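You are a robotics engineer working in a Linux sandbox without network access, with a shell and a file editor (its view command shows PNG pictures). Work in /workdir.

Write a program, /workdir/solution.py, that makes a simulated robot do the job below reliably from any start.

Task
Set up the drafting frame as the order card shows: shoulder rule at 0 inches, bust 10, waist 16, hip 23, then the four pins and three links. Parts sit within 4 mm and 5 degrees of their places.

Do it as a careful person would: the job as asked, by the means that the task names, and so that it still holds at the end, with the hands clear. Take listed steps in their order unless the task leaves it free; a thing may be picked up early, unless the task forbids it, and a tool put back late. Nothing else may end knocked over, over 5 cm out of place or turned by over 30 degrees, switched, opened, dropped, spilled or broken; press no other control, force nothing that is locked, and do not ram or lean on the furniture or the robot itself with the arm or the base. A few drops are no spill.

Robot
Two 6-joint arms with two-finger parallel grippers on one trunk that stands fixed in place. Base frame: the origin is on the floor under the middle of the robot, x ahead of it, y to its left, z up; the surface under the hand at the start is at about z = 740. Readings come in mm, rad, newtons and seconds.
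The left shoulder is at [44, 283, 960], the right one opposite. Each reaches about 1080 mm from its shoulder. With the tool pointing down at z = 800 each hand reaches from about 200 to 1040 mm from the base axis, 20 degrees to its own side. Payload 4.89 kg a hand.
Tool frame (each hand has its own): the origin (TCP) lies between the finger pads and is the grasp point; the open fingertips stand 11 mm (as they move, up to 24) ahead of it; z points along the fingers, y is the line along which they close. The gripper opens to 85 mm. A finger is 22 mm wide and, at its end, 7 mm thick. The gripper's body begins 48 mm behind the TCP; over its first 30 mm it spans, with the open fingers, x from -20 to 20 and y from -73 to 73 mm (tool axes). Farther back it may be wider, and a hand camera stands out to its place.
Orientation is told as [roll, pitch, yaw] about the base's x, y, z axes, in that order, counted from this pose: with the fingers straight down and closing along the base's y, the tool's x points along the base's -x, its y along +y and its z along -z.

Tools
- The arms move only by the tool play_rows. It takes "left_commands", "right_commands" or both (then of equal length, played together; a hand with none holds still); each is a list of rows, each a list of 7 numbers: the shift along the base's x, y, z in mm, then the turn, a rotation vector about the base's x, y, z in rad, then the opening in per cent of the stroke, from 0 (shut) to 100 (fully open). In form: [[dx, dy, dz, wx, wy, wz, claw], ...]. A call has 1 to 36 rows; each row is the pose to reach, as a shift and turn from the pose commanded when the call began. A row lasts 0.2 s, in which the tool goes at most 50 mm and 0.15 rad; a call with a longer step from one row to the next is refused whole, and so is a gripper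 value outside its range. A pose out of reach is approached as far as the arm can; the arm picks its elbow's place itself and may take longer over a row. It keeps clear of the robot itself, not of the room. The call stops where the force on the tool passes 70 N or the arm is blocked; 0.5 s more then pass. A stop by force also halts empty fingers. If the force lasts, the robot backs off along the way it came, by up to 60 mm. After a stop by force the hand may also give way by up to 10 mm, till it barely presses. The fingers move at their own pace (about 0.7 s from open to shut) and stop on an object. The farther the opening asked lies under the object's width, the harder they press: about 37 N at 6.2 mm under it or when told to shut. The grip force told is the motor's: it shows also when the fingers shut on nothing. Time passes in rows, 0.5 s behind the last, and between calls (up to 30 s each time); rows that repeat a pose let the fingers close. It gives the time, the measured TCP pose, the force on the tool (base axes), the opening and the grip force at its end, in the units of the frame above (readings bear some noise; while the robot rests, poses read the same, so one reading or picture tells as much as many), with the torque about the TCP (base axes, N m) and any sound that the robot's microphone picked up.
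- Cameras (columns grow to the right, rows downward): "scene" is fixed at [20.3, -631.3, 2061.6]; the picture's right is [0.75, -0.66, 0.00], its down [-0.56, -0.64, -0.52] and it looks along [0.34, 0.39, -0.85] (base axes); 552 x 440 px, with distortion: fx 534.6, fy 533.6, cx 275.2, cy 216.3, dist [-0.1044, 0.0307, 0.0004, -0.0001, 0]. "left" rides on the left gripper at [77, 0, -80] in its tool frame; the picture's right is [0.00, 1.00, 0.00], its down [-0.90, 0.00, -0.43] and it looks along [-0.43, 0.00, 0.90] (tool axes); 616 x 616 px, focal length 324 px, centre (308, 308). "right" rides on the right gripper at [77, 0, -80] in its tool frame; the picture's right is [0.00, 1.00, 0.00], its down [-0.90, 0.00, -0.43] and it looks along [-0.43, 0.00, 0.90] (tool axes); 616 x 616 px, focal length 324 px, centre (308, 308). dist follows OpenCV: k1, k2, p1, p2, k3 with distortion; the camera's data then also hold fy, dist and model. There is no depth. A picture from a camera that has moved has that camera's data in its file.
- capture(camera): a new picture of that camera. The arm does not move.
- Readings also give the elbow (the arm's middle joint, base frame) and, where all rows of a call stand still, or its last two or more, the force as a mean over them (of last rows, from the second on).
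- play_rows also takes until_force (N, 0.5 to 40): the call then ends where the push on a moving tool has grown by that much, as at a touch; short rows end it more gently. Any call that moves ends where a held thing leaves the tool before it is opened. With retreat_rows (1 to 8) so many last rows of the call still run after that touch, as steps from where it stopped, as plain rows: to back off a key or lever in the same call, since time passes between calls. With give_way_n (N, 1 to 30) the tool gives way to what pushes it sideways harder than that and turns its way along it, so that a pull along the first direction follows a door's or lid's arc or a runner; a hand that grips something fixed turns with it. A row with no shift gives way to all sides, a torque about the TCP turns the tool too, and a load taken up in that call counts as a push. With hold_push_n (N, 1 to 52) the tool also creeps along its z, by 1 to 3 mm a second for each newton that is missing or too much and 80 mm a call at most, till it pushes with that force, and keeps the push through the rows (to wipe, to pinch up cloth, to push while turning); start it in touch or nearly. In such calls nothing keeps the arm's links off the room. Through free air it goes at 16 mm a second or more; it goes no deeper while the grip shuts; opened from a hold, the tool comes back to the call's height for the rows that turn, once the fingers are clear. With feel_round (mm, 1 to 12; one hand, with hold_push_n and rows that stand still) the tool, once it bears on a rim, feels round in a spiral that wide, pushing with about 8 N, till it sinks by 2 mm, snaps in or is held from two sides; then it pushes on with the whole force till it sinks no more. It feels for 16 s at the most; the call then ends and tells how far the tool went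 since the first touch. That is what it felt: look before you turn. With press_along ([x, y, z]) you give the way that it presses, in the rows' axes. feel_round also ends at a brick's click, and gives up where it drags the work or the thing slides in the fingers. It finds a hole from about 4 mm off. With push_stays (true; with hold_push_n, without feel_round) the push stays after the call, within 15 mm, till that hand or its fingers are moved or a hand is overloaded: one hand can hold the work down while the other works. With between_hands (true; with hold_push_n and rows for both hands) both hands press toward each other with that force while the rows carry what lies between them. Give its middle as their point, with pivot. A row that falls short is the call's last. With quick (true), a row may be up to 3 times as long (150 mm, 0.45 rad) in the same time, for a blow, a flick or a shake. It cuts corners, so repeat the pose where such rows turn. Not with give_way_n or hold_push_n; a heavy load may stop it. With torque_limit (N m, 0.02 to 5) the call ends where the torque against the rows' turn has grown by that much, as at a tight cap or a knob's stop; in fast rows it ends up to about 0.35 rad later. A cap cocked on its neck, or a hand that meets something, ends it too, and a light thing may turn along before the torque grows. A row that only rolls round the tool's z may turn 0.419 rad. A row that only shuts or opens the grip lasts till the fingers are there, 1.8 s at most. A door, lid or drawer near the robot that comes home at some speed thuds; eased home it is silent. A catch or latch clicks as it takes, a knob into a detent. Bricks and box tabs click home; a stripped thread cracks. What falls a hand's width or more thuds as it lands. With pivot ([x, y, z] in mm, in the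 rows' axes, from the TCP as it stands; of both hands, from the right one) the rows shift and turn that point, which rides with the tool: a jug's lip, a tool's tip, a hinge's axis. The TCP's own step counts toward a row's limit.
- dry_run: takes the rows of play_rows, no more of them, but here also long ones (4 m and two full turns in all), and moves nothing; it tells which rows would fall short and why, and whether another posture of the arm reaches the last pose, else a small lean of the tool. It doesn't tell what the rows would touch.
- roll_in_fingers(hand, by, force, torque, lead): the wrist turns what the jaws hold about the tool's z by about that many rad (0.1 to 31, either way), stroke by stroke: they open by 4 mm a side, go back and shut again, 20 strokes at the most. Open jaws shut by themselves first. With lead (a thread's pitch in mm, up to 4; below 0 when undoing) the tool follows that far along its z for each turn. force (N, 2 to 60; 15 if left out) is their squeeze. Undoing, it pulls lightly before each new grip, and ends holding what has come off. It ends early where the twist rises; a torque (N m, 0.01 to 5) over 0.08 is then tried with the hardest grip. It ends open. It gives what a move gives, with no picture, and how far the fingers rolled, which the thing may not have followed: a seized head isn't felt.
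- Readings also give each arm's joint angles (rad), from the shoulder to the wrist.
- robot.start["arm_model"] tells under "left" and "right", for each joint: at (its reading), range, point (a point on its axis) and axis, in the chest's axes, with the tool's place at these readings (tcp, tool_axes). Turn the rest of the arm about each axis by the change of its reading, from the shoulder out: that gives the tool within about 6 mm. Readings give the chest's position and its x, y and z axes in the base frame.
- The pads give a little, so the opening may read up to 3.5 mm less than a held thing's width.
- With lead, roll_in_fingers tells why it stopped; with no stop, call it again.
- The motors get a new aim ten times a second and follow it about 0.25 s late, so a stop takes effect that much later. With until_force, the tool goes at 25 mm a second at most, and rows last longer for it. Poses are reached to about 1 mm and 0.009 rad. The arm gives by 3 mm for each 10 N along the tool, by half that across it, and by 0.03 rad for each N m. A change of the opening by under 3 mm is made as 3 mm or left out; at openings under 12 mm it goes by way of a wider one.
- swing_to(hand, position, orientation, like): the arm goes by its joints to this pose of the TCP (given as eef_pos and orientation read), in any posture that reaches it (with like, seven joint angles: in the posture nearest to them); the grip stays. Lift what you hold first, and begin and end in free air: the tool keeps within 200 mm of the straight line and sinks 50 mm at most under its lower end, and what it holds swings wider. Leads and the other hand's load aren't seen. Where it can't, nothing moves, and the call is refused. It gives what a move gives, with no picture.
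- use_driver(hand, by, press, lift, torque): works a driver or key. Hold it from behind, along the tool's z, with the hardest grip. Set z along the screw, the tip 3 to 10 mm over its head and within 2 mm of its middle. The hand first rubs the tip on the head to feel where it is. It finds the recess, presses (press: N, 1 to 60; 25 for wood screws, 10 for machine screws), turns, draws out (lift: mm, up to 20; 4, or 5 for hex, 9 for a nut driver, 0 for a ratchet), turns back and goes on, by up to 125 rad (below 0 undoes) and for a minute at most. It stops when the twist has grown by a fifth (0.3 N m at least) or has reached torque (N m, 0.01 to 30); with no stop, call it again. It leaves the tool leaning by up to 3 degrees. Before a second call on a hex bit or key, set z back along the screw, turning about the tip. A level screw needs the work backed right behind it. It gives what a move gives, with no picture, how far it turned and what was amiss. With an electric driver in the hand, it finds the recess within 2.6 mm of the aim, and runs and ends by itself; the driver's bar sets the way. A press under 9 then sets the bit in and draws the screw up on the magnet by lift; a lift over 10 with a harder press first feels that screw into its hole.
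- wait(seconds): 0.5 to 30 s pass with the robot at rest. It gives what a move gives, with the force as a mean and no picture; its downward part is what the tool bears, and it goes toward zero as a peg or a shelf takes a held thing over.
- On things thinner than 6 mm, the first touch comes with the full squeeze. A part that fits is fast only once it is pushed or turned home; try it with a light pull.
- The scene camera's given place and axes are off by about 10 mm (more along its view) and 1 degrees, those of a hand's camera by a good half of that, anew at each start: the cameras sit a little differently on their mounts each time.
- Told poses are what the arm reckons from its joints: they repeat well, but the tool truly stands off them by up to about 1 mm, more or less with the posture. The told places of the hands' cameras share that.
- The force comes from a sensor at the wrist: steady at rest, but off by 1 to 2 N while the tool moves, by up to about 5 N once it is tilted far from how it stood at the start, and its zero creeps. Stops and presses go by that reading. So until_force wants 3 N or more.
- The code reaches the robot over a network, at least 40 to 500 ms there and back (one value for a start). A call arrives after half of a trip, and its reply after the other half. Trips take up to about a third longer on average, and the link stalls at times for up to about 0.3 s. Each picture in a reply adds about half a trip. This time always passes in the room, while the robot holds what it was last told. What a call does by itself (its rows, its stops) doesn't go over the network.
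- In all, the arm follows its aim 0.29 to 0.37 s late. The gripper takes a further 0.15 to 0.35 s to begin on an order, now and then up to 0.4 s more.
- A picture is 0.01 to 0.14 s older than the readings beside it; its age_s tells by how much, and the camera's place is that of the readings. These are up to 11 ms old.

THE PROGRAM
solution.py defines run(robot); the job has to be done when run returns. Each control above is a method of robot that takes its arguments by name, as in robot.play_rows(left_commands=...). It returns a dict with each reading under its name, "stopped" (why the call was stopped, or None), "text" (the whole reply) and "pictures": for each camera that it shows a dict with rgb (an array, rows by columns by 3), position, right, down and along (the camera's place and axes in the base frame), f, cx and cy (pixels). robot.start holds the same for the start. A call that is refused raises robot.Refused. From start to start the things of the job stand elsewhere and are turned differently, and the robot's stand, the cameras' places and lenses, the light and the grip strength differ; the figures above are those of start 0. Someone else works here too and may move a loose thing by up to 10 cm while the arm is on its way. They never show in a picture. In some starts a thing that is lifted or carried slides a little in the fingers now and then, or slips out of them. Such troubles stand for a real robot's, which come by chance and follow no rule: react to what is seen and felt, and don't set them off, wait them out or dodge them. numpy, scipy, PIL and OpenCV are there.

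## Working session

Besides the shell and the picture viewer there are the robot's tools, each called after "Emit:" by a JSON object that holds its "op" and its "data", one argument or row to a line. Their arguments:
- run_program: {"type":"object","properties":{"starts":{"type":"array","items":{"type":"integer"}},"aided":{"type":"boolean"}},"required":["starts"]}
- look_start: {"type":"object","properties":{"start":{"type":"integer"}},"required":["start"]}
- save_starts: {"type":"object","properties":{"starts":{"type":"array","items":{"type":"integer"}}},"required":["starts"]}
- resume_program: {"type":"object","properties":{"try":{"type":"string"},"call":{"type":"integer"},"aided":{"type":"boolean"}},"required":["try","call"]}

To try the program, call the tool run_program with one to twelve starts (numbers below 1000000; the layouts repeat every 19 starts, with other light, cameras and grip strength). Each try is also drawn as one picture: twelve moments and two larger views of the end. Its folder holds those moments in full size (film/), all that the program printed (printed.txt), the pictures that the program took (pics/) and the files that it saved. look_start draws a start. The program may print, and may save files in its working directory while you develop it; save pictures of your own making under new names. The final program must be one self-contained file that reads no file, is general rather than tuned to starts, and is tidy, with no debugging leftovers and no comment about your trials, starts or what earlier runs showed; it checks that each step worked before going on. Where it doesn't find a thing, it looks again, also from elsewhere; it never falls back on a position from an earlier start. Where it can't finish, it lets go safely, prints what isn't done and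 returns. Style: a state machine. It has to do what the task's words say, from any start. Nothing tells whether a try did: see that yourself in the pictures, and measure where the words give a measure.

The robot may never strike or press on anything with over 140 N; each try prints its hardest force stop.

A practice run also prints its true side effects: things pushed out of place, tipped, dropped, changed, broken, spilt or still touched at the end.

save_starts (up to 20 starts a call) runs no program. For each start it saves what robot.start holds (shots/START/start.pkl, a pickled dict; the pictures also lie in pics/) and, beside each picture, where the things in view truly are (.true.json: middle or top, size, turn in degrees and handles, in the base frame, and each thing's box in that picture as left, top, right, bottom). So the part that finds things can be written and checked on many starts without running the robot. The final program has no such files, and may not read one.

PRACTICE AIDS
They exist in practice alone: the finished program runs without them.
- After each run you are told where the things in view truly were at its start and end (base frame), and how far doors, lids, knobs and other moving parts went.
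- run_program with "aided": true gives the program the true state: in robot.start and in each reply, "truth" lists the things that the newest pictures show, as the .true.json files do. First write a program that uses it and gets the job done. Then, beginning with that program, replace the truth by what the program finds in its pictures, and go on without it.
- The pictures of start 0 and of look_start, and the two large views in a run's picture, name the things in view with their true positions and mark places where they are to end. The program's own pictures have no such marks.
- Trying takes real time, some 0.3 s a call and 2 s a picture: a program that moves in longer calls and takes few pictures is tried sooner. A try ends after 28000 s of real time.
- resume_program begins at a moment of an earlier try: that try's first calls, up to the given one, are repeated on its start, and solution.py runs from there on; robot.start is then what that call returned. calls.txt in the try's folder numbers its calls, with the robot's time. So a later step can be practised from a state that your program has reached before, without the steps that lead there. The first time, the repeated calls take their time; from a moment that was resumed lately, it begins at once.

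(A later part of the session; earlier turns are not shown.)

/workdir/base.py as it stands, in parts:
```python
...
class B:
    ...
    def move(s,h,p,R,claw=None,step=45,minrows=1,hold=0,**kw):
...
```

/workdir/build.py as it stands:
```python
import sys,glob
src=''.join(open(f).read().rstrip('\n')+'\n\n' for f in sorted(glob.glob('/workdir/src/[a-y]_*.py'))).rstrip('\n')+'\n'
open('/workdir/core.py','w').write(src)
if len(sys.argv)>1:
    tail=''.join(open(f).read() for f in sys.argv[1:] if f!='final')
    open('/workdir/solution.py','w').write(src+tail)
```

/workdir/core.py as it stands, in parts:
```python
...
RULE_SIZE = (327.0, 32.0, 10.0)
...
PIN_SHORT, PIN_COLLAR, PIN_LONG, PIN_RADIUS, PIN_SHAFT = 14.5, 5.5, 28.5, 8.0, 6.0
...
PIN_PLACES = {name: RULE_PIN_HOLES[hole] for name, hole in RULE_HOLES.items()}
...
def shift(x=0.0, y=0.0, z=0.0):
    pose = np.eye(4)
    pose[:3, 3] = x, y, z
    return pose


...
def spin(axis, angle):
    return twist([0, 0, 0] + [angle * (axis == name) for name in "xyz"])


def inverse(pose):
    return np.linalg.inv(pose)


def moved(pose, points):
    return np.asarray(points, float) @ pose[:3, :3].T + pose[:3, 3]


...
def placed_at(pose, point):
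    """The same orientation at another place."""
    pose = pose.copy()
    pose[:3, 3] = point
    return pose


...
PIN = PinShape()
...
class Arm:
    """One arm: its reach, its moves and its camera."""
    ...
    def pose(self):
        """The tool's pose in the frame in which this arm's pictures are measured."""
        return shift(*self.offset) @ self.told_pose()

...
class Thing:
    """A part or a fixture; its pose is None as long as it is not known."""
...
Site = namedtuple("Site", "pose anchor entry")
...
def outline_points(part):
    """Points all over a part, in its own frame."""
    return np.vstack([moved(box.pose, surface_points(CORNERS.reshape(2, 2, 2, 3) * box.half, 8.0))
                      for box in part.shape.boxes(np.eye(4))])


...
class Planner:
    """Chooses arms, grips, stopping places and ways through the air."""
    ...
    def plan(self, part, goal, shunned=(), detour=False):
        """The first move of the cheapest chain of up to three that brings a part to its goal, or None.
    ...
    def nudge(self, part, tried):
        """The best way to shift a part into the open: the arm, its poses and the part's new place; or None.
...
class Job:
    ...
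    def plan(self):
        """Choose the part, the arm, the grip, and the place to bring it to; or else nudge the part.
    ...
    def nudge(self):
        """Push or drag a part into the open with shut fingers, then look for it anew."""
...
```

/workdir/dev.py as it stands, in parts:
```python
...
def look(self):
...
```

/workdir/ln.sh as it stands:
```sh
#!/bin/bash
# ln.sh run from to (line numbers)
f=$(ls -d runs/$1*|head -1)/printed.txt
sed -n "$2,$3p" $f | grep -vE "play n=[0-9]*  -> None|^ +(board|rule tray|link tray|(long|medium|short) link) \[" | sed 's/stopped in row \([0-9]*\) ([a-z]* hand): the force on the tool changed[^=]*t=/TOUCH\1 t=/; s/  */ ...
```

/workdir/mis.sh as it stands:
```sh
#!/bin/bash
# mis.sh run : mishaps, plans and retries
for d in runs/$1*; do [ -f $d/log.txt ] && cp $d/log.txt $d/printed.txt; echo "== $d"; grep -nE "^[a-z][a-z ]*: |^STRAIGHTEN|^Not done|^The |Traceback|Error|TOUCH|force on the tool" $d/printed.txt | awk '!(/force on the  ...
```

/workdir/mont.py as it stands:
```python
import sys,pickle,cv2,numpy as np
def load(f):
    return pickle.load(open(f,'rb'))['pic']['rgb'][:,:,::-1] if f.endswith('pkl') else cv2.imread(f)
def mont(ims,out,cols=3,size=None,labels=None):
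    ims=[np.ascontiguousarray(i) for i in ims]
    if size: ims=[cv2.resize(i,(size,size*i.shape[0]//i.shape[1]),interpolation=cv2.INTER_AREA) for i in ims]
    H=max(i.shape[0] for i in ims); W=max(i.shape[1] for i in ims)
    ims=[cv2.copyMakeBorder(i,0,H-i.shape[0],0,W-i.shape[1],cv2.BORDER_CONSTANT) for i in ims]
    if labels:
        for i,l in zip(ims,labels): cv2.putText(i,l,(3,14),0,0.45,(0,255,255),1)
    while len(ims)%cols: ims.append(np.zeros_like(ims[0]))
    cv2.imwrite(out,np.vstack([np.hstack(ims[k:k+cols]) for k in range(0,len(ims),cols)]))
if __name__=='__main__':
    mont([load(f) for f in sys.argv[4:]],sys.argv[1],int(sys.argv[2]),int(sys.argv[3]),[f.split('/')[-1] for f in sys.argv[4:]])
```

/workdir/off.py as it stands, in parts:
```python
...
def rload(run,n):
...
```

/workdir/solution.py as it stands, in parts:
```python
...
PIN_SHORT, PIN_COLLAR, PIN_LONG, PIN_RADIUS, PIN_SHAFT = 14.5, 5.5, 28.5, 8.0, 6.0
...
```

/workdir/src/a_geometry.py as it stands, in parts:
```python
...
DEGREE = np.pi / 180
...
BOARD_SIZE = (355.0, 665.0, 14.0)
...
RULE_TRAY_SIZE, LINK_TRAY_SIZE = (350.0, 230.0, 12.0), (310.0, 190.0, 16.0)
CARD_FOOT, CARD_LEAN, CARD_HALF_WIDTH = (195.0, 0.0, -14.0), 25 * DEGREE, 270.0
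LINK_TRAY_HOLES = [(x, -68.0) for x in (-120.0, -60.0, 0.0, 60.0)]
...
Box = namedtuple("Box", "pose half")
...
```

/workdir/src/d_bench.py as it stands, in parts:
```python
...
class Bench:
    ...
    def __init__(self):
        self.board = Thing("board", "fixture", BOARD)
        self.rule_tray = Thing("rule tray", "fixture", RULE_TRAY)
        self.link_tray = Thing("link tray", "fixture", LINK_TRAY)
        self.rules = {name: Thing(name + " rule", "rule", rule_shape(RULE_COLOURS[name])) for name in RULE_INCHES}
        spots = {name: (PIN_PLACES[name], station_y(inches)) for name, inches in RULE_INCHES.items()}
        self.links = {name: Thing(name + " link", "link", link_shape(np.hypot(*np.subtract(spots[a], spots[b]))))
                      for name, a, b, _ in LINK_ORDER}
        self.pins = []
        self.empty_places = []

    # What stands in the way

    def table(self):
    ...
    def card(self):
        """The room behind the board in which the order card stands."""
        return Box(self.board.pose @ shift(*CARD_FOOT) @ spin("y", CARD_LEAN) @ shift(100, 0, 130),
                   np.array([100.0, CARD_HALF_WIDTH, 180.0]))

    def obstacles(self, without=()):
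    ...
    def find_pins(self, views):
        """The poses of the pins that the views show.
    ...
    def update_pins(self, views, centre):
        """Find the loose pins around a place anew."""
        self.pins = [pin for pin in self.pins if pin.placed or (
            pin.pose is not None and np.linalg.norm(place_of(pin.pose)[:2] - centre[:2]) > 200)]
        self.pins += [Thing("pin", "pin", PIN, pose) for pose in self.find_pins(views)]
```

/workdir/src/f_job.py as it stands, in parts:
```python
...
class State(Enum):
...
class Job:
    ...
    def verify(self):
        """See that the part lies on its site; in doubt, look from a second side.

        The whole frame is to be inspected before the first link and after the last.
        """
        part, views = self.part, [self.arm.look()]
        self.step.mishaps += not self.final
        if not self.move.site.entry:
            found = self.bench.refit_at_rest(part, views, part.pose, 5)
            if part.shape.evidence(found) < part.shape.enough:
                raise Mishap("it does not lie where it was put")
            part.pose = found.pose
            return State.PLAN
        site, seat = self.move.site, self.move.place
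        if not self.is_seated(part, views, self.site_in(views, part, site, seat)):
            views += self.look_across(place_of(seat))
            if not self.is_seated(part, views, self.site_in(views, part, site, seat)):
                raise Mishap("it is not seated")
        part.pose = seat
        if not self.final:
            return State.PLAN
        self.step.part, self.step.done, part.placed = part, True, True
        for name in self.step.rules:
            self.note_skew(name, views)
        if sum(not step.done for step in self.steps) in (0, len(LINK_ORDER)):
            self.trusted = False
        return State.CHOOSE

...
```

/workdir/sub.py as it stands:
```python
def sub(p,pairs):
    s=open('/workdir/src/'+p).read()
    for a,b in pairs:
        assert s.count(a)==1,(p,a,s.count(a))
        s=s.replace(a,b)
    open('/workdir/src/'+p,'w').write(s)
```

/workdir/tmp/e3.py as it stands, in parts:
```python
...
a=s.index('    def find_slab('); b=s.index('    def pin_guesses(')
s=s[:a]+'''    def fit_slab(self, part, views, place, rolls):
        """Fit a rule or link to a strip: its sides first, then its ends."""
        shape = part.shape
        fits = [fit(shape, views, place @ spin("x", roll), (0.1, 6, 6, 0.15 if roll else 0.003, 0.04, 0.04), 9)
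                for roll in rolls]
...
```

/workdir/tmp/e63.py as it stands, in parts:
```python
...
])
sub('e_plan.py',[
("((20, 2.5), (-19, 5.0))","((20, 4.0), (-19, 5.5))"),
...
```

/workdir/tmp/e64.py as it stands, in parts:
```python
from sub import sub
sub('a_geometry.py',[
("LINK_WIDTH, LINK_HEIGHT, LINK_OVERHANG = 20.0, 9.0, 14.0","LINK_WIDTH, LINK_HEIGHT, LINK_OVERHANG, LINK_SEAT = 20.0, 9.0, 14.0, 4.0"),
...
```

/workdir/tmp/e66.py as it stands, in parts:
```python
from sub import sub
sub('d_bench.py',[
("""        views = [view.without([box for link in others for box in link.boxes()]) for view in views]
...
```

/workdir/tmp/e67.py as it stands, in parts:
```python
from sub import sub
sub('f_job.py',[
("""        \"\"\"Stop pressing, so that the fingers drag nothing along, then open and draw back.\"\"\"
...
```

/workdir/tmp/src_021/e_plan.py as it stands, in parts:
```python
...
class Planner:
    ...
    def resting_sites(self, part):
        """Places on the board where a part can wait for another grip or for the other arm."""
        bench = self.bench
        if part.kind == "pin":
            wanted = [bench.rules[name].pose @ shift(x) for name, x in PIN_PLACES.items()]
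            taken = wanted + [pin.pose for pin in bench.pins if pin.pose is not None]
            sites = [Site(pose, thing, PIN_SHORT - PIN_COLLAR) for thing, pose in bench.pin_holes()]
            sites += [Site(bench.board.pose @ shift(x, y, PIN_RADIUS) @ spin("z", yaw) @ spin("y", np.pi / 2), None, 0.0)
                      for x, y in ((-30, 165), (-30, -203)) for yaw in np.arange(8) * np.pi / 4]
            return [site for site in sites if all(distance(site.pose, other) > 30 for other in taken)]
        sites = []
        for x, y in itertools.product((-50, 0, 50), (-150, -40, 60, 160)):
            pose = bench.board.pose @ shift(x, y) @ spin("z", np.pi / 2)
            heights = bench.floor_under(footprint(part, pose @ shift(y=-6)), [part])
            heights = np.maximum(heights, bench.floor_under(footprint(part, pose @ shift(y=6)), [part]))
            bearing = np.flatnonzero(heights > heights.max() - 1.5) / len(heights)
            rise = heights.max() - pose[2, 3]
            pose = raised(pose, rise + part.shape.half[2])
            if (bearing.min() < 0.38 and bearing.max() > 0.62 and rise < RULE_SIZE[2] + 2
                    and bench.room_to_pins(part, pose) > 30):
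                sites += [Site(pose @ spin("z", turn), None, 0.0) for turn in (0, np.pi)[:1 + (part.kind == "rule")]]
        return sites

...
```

```bash
cd /workdir && ./mis.sh 024 >/dev/null; W=230 ./ln.sh 024_start126 1 400 | grep -vE "^ (refit (pin|waist|hip|bust|shoulder|long|medium)|site|skew|misfit|update)" | sed -n 14,110p
```

```text
GRASP short link t=1074
 play n=11 {'until_force': 6} -> None t=1078 tcp [721.4 -390.1 782.6] err [-0.4 0.2 0.7] [3 3 -1] F [0.5 0.2 0.5] gap 16.8
 [view 4 right]
 held [0.3 0.6 -0.1] r[-0.2 -0.1 -0.5] | world [721.3 -390.1 789.9] r[-89.8 0.4 11.2] | near end:14/1.00 side:51/1.00 1/1.00 T [722, -390, 792] turn 11.0 tilt 90
CARRY short link t=1082
ALIGN short link t=1088
 [view 5 right]
 held [19.5 0.5 0.1] r[1 -0.1 -2.3] | world [666.4 28.5 777.9] r[-48.6 -1.1 88.5] | far end:5/0.20 near end:23/0.39 side:61/0.48 43/0.86 T [668, 9, 779] turn 89.0 tilt 50
LOWER short link t=1088
 play n=6 {'until_force': 6} -> TOUCH6 t=1090 tcp [678.1 8.8 787.3] err [-0.7 0.4 7.3] [-4 3 0] F [0.6 0.6 1.7] gap 8.8
 [view 6 right]
 held [1.7 0.5 0 ] r[0.9 0 -1.1] | world [666.3 10.5 773.1] r[-48.7 -0.1 89.3] | near end:23/0.35 side:42/1.00 8/0.84 T [668, 9, 775] turn 89.0 tilt 50
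RELEASE short link t=1090
 play n=4 -> fell short t=1095 tcp [696 7.8 809.4] err [-7.5 -0.6 -8.2] [-2 -5 -3] F [0.3 1.1 0.4] gap 16.8
VERIFY short link t=1095
 [view 7 right]
 refit short link [666.2 -1.3 770.4] r[-39.8 1 90.4] far end:23/0.43 near end:23/0.57 side:106/0.16 T [674, 9, 768] turn 90.0 tilt 0
 refit short link [668.2 -10.5 770.9] r[-48.9 -0.7 89.4] far end:23/0.52 near end:23/0.43 side:107/0.58 T [674, 9, 768] turn 90.0 tilt 0
 refit short link [670.8 -9.1 774.4] r[-48.9 0.6 90.1] far end:23/0.52 near end:23/0.48 side:106/0.55 T [674, 9, 768] turn 90.0 tilt 0
 refit short link [670.2 9.1 767.6] r[0 0 88] far end:23/1.00 near end:23/0.30 side:88/0.35 T [674, 9, 768] turn 90.0 tilt 0
 refit short link [667.8 -2.1 767.9] r[0 0 89.9] far end:23/0.13 near end:23/0.22 side:92/0.38 T [674, 9, 768] turn 90.0 tilt 0
PLAN short link t=1095
 plan 0.2s short link cost 8.9 right grip [0 -11.2 9.7] r[131.1 0 180 ] gap 33 pick [670.8 -9.1 774.4] r[-48.9 0.6 90.1] place [717.1 8.6 767.7] r[-48.9 0 89.7] entry 0.0
APPROACH short link t=1095
 [view 8 right]
 refit short link [673.1 -11.3 776.7] r[-54.3 0.6 90.1] far end:23/0.17 near end:23/0.57 side:118/0.85 T [674, 9, 768] turn 90.0 tilt 0
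 refit short link [673.3 -11.2 772.2] r[-49 -1 90.2] far end:23/0.04 near end:23/0.61 side:118/0.84 T [674, 9, 768] turn 90.0 tilt 0
 refit short link [673.2 -11.1 776.1] r[-49 0.4 90 ] far end:23/0.22 near end:23/0.61 side:118/0.82 T [674, 9, 768] turn 90.0 tilt 0
 refit short link [673.6 -11.9 767.7] r[0 0 90.1] far end:23/0.22 near end:23/0.35 side:118/0.85 T [674, 9, 768] turn 90.0 tilt 0
 refit short link [673.6 -12.5 767.8] r[0 0 90.1] far end:23/0.22 near end:23/0.35 side:118/0.85 T [674, 9, 768] turn 90.0 tilt 0
APPROACH short link t=1098
 [view 9 right]
 refit short link [673.2 -11.8 776.8] r[-54 0.6 90.1] far end:23/0.17 near end:23/0.65 side:118/0.86 T [674, 9, 768] turn 90.0 tilt 0
 refit short link [673.4 -12.4 772.3] r[-49.1 -1.3 90.2] far end:23/0.04 near end:23/0.61 side:118/0.84 T [674, 9, 768] turn 90.0 tilt 0
 refit short link [673.3 -12 774.9] r[-49.2 0.6 90.2] far end:23/0.04 near end:23/0.65 side:118/0.86 T [674, 9, 768] turn 90.0 tilt 0
 refit short link [673.7 -12.8 767.9] r[0 0 90.1] far end:23/0.22 near end:23/0.43 side:118/0.81 T [674, 9, 768] turn 90.0 tilt 0
 refit short link [673.7 -12.7 767.9] r[0 0 90.1] far end:23/0.22 near end:23/0.43 side:118/0.82 T [674, 9, 768] turn 90.0 tilt 0
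short link: it is no longer where it was
RECOVER short link t=1100
FIND short link t=1103
 [view 10 right]
 [view 11 right]
PLAN short link t=1109
 plan 0.0s short link cost 0.7 left grip [0 0 20.8] r[180 0 180] gap 36 pick [673.7 8.8 767.2] r[0 0 -89.9] place [824.7 9.4 786.2] r[0 0 -108.7] entry 15.5
APPROACH short link t=1062
 [view 12 left]
 refit short link [673.2 8.2 767.7] r[-0.9 0 90 ] far end:23/0.91 near end:23/0.96 side:118/0.95 T [674, 9, 768] turn 90.0 tilt 0
 refit short link [673.2 8.2 767.7] r[0 0 90] far end:23/0.91 near end:23/0.96 side:118/0.95 T [674, 9, 768] turn 90.0 tilt 0
 refit short link [673.2 8.2 767.7] r[0 0 90] far end:23/0.91 near end:23/0.91 side:118/0.96 T [674, 9, 768] turn 90.0 tilt 0
 refit short link [673.2 8.2 767.8] r[0 0 90] far end:23/0.96 near end:23/0.96 side:118/0.96 T [674, 9, 768] turn 90.0 tilt 0
 refit short link [673.2 8.2 767.8] r[0 0 90] far end:23/0.96 near end:23/0.96 side:118/0.96 T [674, 9, 768] turn 90.0 tilt 0
GRASP short link t=1120
 play n=11 {'until_force': 6} -> None t=1125 tcp [673.3 7.7 788.9] err [0.1 -0.5 0.3] [0 0 3] F [-0.9 -0.7 0.3] gap 36.0
 [view 13 left]
 held [-0.6 -0.2 -0.3] r[0 0.5 -0.1] | world [672.7 8.3 793.8] r[0 0.5 -90 ] | near end:23/0.70 side:77/1.00 8/0.77 T [673, 9, 795] turn 90.0 tilt 0
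CARRY short link t=1128
ALIGN short link t=1131
 [view 14 left]
 held EXC [-0.6 -0.2 -0.3] r[0 0.5 -0.1] | world [824.2 9.2 812 ] r[0.1 0 -108.7] | [] [] T [825, 10, 787] turn 72.0 tilt 0
short link: the part is not between the fingers
RECOVER short link t=1131
 play n=7 -> stopped in row 1 (left hand): the held thing left the tool; the commanded pose is now the measured one t=1132 tcp [824.1 8.7 832.9] err [150.9 0.6 19.1] [-10 0 -324] F [-1.1 -0.8 0 ] gap 0.0
FIND short link t=1135
 [view 15 left]
 [view 16 left]
PLAN short link t=1141
 plan 0.1s short link cost 7.5 right grip [0 0 20.8] r[180 0 180] gap 36 pick [824.7 9.1 786.2] r[0 0.7 71.9] place [716.7 8 768.1] r[0 0 89.7] entry 0.0
APPROACH short link t=1116
 [view 17 right]
 refit short link [824.8 9.8 786.6] r[3.2 0.1 72.1] far end:17/0.94 near end:22/0.77 side:118/0.86 T [825, 10, 787] turn 72.0 tilt 0
 refit short link [825 9.7 786.3] r[0 0 72.1] far end:17/0.82 near end:22/0.77 side:118/0.86 T [825, 10, 787] turn 72.0 tilt 0
 refit short link [825 9.7 786.3] r[0 0.6 72.1] far end:17/0.65 near end:22/0.77 side:118/0.87 T [825, 10, 787] turn 72.0 tilt 0
GRASP short link t=1153
 play n=11 {'until_force': 6} -> None t=1158 tcp [824.7 9.5 808.1] err [-0.3 -0.2 0.9] [-4 -6 -10] F [0.8 0.4 0.2] gap 36.0
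 [view 18 right]
 held [0.4 0 -1.2] r[0.4 0.1 0.4] | world [825.3 9.7 811.7] r[0 0.2 71.9] | far end:3/1.00 near end:23/0.87 side:74/0.88 1/0.88 T [825, 10, 813] turn 72.0 tilt 0
CARRY short link t=1161
ALIGN short link t=1164
 [view 19 right]
 held [0.5 0 -1.2] r[0.5 0.1 0.3] | world [716.7 8.3 778.5] r[-0.3 -0.3 89.3] | far end:3/1.00 near end:23/1.00 side:74/0.97 1/0.98 T [717, 8, 780] turn 89.0 tilt 1
LOWER short link t=1164
 play n=7 {'until_force': 6} -> None t=1167 tcp [717 8.1 789.3] err [0.1 -0.2 2.1] [-2 -7 -6] F [1.1 1.1 2.8] gap 20.0
 [view 20 right]
 held [0.5 0 -1.2] r[0.5 0.1 0.3] | world [717.3 8.4 767.2] r[-0.3 0.1 89.3] | far end:3/1.00 near end:23/1.00 side:74/0.97 1/0.98 T [718, 8, 769] turn 89.0 tilt 0
RELEASE short link t=1167
VERIFY short link t=1172
 [view 21 right]
 refit short link [717 8.7 767.6] r[2.5 0.5 89.2] far end:23/1.00 near end:23/0.91 side:118/0.99 T [718, 8, 768] turn 89.0 tilt 0
 refit short link [717.2 8.7 767.4] r[-0.3 0.4 89.2] far end:23/1.00 near end:23/0.91 side:118/0.99 T [718, 8, 768] turn 89.0 tilt 0
 refit short link [717.2 8.6 767.2] r[-0.3 0.2 89.2] far end:23/1.00 near end:23/0.91 side:118/0.99 T [718, 8, 768] turn 89.0 tilt 0
 refit short link [717.2 8.6 767.2] r[0 0.1 89.2] far end:23/1.00 near end:23/1.00 side:118/0.99 T [718, 8, 768] turn 89.0 tilt 0
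 refit short link [717.2 8.6 767.2] r[0 0.1 89.2] far end:23/1.00 near end:23/0.91 side:118/0.99 T [718, 8, 768] turn 89.0 tilt 0
PLAN short link t=1172
INSPECT short link t=1172
 [view 22 right]
 [view 23 right]
 [view 24 right]
```

```bash
cd /workdir && cat > tmp/e68.py <<'EOF'
from sub import sub
sub('f_job.py',[
("""        The whole frame is to be inspected before the first link and after the last.
        \"\"\"
        part, views = self.part, [self.arm.look()]
        self.step.mishaps += not self.final
""","""        A part that was let go rolled has fallen over, and is looked for anew.
        The whole frame is to be inspected before the first link and after the last.
        \"\"\"
        self.step.mishaps += not self.final
        if self.move.grip.roll:
            self.part.pose = self.part = self.move = None
            return State.FIND
        part, views = self.part, [self.arm.look()]
"""),
])
EOF
PYTHONPATH=. python3 tmp/e68.py && python3 build.py && python3 build.py dev.py && wc solution.py
```

```text
  2523  15385 126028 solution.py
```

```bash
cd /workdir && cat > t48.py <<'EOF'
# lying pins behind the board: is there a plan or a nudge?
import os; os.environ['OMP_NUM_THREADS']=os.environ['OPENBLAS_NUM_THREADS']='1'
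from off import *
import core,sys
from multiprocessing import Pool
class R: start=pickle.load(open('shots/131/start.pkl','rb'))
def one(a):
    run,n,x,y,yaw=a
    v=rload(run,n); B=v.B; B.pins=[p for p in B.pins if p.placed]
    P=Planner(B,{s:Arm(R,s) for s in ('right','left')})
    pin=Thing('pin','pin',PIN,B.board.pose@shift(x,y,-14+7.5)@spin('z',np.radians(yaw))@spin('y',np.pi/2)); B.pins.append(pin)
    if moved(inverse(B.board.pose)@pin.pose,outline_points(pin))[:,0].min()<178: return None
    if hasattr(B,'give_room'): B.give_room(pin)
    rule=B.rules['hip']; goal=Site(rule.pose@shift(PIN_PLACES['hip'],0,RULE_SIZE[2]/2+PIN_COLLAR),rule,PIN_SHORT-PIN_COLLAR)
    out=''; tried=[]
    for k in range(3):
        m=P.plan(pin,goal)
        if m: return '%s %s plan %.0f'%(a[2:],out,m.cost)
        g=P.nudge(pin,tried)
        if not g: return '%s %s NONE'%(a[2:],out)
        tried.append(g[2]); pin.pose=placed_at(pin.pose,g[2]); out+=' ->%s'%np.round(moved(inverse(B.board.pose),g[2])[:2])
    return '%s %s LONG'%(a[2:],out)
A=[(sys.argv[1],int(sys.argv[2]),x,y,yaw) for x in (188,200,210,225) for y in (-290,-240,40) for yaw in (0,45,90,140,225)]
for r in Pool(2).imap(one,A):
    if r: print(r)
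EOF
python3 t48.py 021_start131 118 | column -c 200
```

```text
bash: column: command not found
Exception ignored on flushing sys.stdout:
BrokenPipeError: [Errno 32] Broken pipe
```

```bash
cd /workdir && time python3 t48.py 021_start131 118 | paste - - - | cut -c1-200
```

```text
(188, -290, 90)  NONE	(188, -240, 90)  NONE	(188, 40, 90)  NONE
(200, -290, 0)  NONE	(200, -290, 45)  NONE	(200, -290, 90)  plan 25
(200, -240, 0)  NONE	(200, -240, 45)  NONE	(200, -240, 90)  NONE
(200, 40, 0)  NONE	(200, 40, 45)  NONE	(200, 40, 90)  NONE
(210, -290, 0)  NONE	(210, -290, 45)  NONE	(210, -290, 90)  plan 20
(210, -290, 140)  NONE	(210, -290, 225)  ->[ 210. -260.] NONE	(210, -240, 0)  NONE
(210, -240, 45)  NONE	(210, -240, 90)  NONE	(210, -240, 140)  NONE
(210, -240, 225)  NONE	(210, 40, 0)  NONE	(210, 40, 45)  NONE
(210, 40, 90)  NONE	(210, 40, 140)  NONE	(210, 40, 225)  NONE
(225, -290, 0)  NONE	(225, -290, 45)  plan 25	(225, -290, 90)  NONE
(225, -290, 140)  NONE	(225, -290, 225)  plan 13	(225, -240, 0)  NONE
(225, -240, 45)  NONE	(225, -240, 90)  NONE	(225, -240, 140)  NONE
(225, -240, 225)  NONE	(225, 40, 0)  NONE	(225, 40, 45)  NONE
(225, 40, 90)  NONE	(225, 40, 140)  NONE	(225, 40, 225)  NONE
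real	0m25.412s
user	0m49.539s
sys	0m0.162s
```

```bash
cd /workdir && cat > tmp/e69.py <<'EOF'
from sub import sub
sub('a_geometry.py',[
("CARD_FOOT, CARD_LEAN, CARD_HALF_WIDTH = (195.0, 0.0, -14.0), 25 * DEGREE, 270.0","CARD_FOOT_X, CARD_LEAN, CARD_HALF_WIDTH = (195.0, 240.0), 25 * DEGREE, 270.0"),
])
sub('d_bench.py',[
("""        self.empty_places = []

    # What stands""","""        self.empty_places = []
        self.card_foot = CARD_FOOT_X[0]

    # What stands"""),
("""        return Box(self.board.pose @ shift(*CARD_FOOT) @ spin("y", CARD_LEAN) @ shift(100, 0, 130),
                   np.array([100.0, CARD_HALF_WIDTH, 180.0]))
""","""        foot = self.board.pose @ shift(self.card_foot, 0, -BOARD_SIZE[2])
        return Box(foot @ spin("y", CARD_LEAN) @ shift(100, 0, 130), np.array([100.0, CARD_HALF_WIDTH, 180.0]))

    def give_room(self, pin):
        \"\"\"A pin that has rolled behind the board shows that the card stands at least so far back.\"\"\"
        farthest = moved(inverse(self.board.pose) @ pin.pose, np.vstack(PIN.solids))[:, 0].max()
        self.card_foot = np.clip(farthest + 6, self.card_foot, CARD_FOOT_X[1])
"""),
("""        self.pins += [Thing("pin", "pin", PIN, pose) for pose in self.find_pins(views)]""",
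"""        for pose in self.find_pins(views):
            self.pins.append(Thing("pin", "pin", PIN, pose))
            self.give_room(self.pins[-1])"""),
])
EOF
PYTHONPATH=. python3 tmp/e69.py && python3 build.py && time python3 t48.py 021_start131 118 | paste - - - | cut -c1-200
```

```text
(188, -290, 90)  ->[ 188. -380.] plan 12	(188, -240, 90)  ->[ 188. -370.] plan 12	(188, 40, 90)  NONE
(200, -290, 0)  plan 18	(200, -290, 45)  plan 22	(200, -290, 90)  plan 22
(200, -240, 0)  plan 18	(200, -240, 45)  ->[ 211. -212.] ->[ 211. -182.] NONE	(200, -240, 90)  plan 22
(200, 40, 0)  plan 22	(200, 40, 45)  NONE	(200, 40, 90)  NONE
(210, -290, 0)  plan 19	(210, -290, 45)  plan 19	(210, -290, 90)  plan 21
(210, -290, 140)  plan 13	(210, -290, 225)  plan 13	(210, -240, 0)  plan 20
(210, -240, 45)  plan 22	(210, -240, 90)  plan 22	(210, -240, 140)  plan 13
(210, -240, 225)  plan 13	(210, 40, 0)  plan 22	(210, 40, 45)  plan 23
(210, 40, 90)  NONE	(210, 40, 140)  NONE	(210, 40, 225)  plan 25
(225, -290, 0)  plan 21	(225, -290, 45)  plan 21	(225, -290, 90)  NONE
(225, -290, 140)  plan 12	(225, -290, 225)  plan 11	(225, -240, 0)  plan 21
(225, -240, 45)  plan 25	(225, -240, 90)  NONE	(225, -240, 140)  plan 13
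(225, -240, 225)  plan 13	(225, 40, 0)  plan 26	(225, 40, 45)  plan 26
(225, 40, 90)  NONE	(225, 40, 140)  plan 15	(225, 40, 225)  plan 14
real	0m43.643s
user	1m26.190s
sys	0m0.110s
```

```bash
cd /workdir && cat > tmp/e70.py <<'EOF'
from sub import sub
sub('d_bench.py',[
("""        \"\"\"A pin that has rolled behind the board shows that the card stands at least so far back.\"\"\"
""","""        \"\"\"A pin that has rolled behind the board shows that the card stands at least so far back.

        Each time that it is seen there again, the fingers may come a little closer to the card.
        \"\"\"
"""),
("""        self.card_foot = np.clip(farthest + 6, self.card_foot, CARD_FOOT_X[1])
""","""        self.card_foot = np.clip(farthest + np.clip(self.card_foot - farthest + 5, 6, 18), self.card_foot, CARD_FOOT_X[1])
"""),
])
EOF
PYTHONPATH=. python3 tmp/e70.py && python3 build.py && sed -i 's/if hasattr(B,.give_room.): B.give_room(pin)/for _ in range(int(os.environ.get("G",1))): B.give_room(pin)/' t48.py && G=4 python3 t48.py 021_start131 118 | paste - - - | cut -c1-200; grep -n "FIND hip pin" runs/021_start131/printed.txt | head -3; sed -n '/FIND hip pin/,+3p' runs/021_start131/printed.txt | head -8; grep -n "PLAN hip pin" -B8 runs/021_start131/printed.txt | grep view | head -3
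```

```text
(188, -290, 90)  plan 22	(188, -240, 90)  plan 23	(188, 40, 90)  NONE
(200, -290, 0)  plan 18	(200, -290, 45)  plan 22	(200, -290, 90)  plan 21
(200, -240, 0)  plan 18	(200, -240, 45)  plan 22	(200, -240, 90)  plan 21
(200, 40, 0)  plan 22	(200, 40, 45)  NONE	(200, 40, 90)  NONE
(210, -290, 0)  plan 19	(210, -290, 45)  plan 19	(210, -290, 90)  plan 20
(210, -290, 140)  plan 13	(210, -290, 225)  plan 13	(210, -240, 0)  plan 20
(210, -240, 45)  plan 22	(210, -240, 90)  plan 22	(210, -240, 140)  plan 13
(210, -240, 225)  plan 13	(210, 40, 0)  plan 22	(210, 40, 45)  plan 23
(210, 40, 90)  NONE	(210, 40, 140)  NONE	(210, 40, 225)  plan 22
(225, -290, 0)  plan 21	(225, -290, 45)  plan 21	(225, -290, 90)  NONE
(225, -290, 140)  plan 12	(225, -290, 225)  plan 11	(225, -240, 0)  plan 21
(225, -240, 45)  plan 25	(225, -240, 90)  NONE	(225, -240, 140)  plan 13
(225, -240, 225)  plan 13	(225, 40, 0)  plan 26	(225, 40, 45)  plan 26
(225, 40, 90)  NONE	(225, 40, 140)  plan 15	(225, 40, 225)  plan 14
698:FIND hip pin t=490
736:FIND hip pin t=508
853:FIND hip pin t=561
FIND hip pin t=490
   [view 116 right]
   [view 117 right]
    update 0.5s
FIND hip pin t=508
   [view 122 right]
   [view 123 right]
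    update 0.0s
```

```bash
cd /workdir && python3 mkres.py 021_start131 116
```

```text
runs/021_start131 call 317
```

Emit:
{"op": "resume_program", "data": {
  "try": "021_start131",
  "call": 317,
  "aided": true
}}

```text
start 131: the program ran to its end; ended at 705 s after 143 calls; force stops 0; side effects: none; picture: runs/025_start131/film.png
truly, at the start (base frame, mm): drafting board middle [761.0, -85.0, 754.0], turned -90.0 degrees; white shoulder rule middle [768.0, 352.0, 757.0], turned -90.0 degrees; width pin middle [689.0, -658.0, 761.0], turned 53.0 degrees; yellow bust rule middle [768.0, 476.0, 757.0], turned -90.0 degrees; width pin middle [690.0, -614.0, 768.0], turned 94.0 degrees; green waist rule middle [768.0, 290.0, 757.0], turned -90.0 degrees; width pin middle [750.0, -610.0, 768.0], turned 94.0 degrees; blue hip rule middle [768.0, 414.0, 757.0], turned -90.0 degrees; width pin middle [778.0, -705.0, 748.0], turned -180.0 degrees; long link middle [740.0, -464.0, 760.0], turned 4.0 degrees; short link middle [743.0, -514.0, 760.0], turned 4.0 degrees; medium link middle [747.0, -564.0, 760.0], turned 4.0 degrees; rule board middle [768.0, 383.0, 746.0], turned -90.0 degrees; link board middle [745.0, -542.0, 748.0], turned -86.0 degrees
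truly, at the end (base frame, mm): drafting board middle [761.0, -85.0, 754.0], turned -90.0 degrees; white shoulder rule middle [769.0, 208.0, 759.0], turned -90.0 degrees; width pin middle [919.0, -376.0, 776.0], turned 117.0 degrees; yellow bust rule middle [769.0, -46.0, 759.0], turned -90.0 degrees; width pin middle [894.0, -46.0, 776.0], turned 134.0 degrees; green waist rule middle [769.0, -200.0, 759.0], turned -90.0 degrees; width pin middle [844.0, 208.0, 776.0], turned 165.0 degrees; blue hip rule middle [769.0, -377.0, 759.0], turned -90.0 degrees; long link middle [869.0, 80.0, 778.0], turned 101.0 degrees; short link middle [869.0, -123.0, 787.0], turned 72.0 degrees; medium link middle [882.0, -288.0, 778.0], turned -67.0 degrees
The drafting frame is set up.
```

```bash
cd /workdir && cat build.py; python3 build.py final && python3 - <<'EOF'
import ast,collections,re
src=open('solution.py').read(); t=ast.parse(src)
used=collections.Counter()
for n in ast.walk(t):
    if isinstance(n,ast.Name) and isinstance(n.ctx,ast.Load): used[n.id]+=1
    if isinstance(n,ast.Attribute) and isinstance(n.ctx,ast.Load): used[n.attr]+=1
for n in ast.walk(t):
    if isinstance(n,(ast.FunctionDef,ast.ClassDef)) and not used[n.name] and not n.name.startswith('__'): print('unused def',n.name,n.lineno)
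    if isinstance(n,ast.Name) and isinstance(n.ctx,ast.Store) and not used[n.id] and n.id!='_': print('unused var',n.id,n.lineno)
    if isinstance(n,ast.Attribute) and isinstance(n.ctx,ast.Store) and not used[n.attr]: print('unused attr',n.attr,n.lineno)
    if isinstance(n,(ast.Import,ast.ImportFrom)):
        for a in n.names:
            if not used[a.asname or a.name]: print('unused import',a.name)
    if isinstance(n,ast.FunctionDef):
        loc={x.id for x in ast.walk(n) if isinstance(x,ast.Name) and isinstance(x.ctx,ast.Load)}
        for a in n.args.args:
            if a.arg not in loc and a.arg!='self': print('unused arg',n.name,a.arg)
        for x in ast.walk(n):
            if isinstance(x,ast.Name) and isinstance(x.ctx,ast.Store) and x.id not in loc and x.id!='_': print('unused local',n.name,x.id)
for i,l in enumerate(src.split('\n'),1):
    if len(l)>120: print('long',i,len(l),l.strip()[:60])
print(len(src.split('\n')),'lines')
EOF
```

```text
import sys,glob
src=''.join(open(f).read().rstrip('\n')+'\n\n' for f in sorted(glob.glob('/workdir/src/[a-y]_*.py'))).rstrip('\n')+'\n'
open('/workdir/core.py','w').write(src)
if len(sys.argv)>1:
    tail=''.join(open(f).read() for f in sys.argv[1:] if f!='final')
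    open('/workdir/solution.py','w').write(src+tail)
unused arg slot_edge inner
unused arg any_edge outer
unused arg edges view
unused arg edges pose
unused def survey 2091
unused def choose 2122
unused def find 2136
unused def approach 2214
unused def grasp 2233
unused def carry 2249
unused def align 2254
unused def release 2293
unused def verify 2304
unused def straighten 2336
unused def inspect 2356
unused def recover 2384
long 1120 122 self.card_foot = np.clip(farthest + np.clip(self.card_foot -
long 1616 121 sites += [Site(bench.board.pose @ shift(x, y, PIN_RADIUS) @ 
2436 lines
```

```bash
cd /workdir && cat > tmp/e71.py <<'EOF'
from sub import sub
sub('d_bench.py',[
("""        self.card_foot = np.clip(farthest + np.clip(self.card_foot - farthest + 5, 6, 18), self.card_foot, CARD_FOOT_X[1])
""","""        room = np.clip(self.card_foot - farthest + 5, 6, 18)
        self.card_foot = np.clip(farthest + room, self.card_foot, CARD_FOOT_X[1])
"""),
])
sub('e_plan.py',[
("""            sites += [Site(bench.board.pose @ shift(x, y, PIN_RADIUS) @ spin("z", yaw) @ spin("y", np.pi / 2), None, 0.0)
                      for x, y in ((-30, 165), (-30, -203)) for yaw in np.arange(8) * np.pi / 4]
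""","""            lying = [spin("z", yaw) @ spin("y", np.pi / 2) for yaw in np.arange(8) * np.pi / 4]
            sites += [Site(bench.board.pose @ shift(-30, y, PIN_RADIUS) @ attitude, None, 0.0)
                      for y in (165, -203) for attitude in lying]
"""),
])
EOF
PYTHONPATH=. python3 tmp/e71.py && python3 build.py final && cp -r src tmp/src_026 && python3 -c "import solution" && tail -5 solution.py
```

```text
        print("Not done: " + ", ".join(left) if left else "The drafting frame is set up.")


def run(robot):
    Job(robot).run()
```

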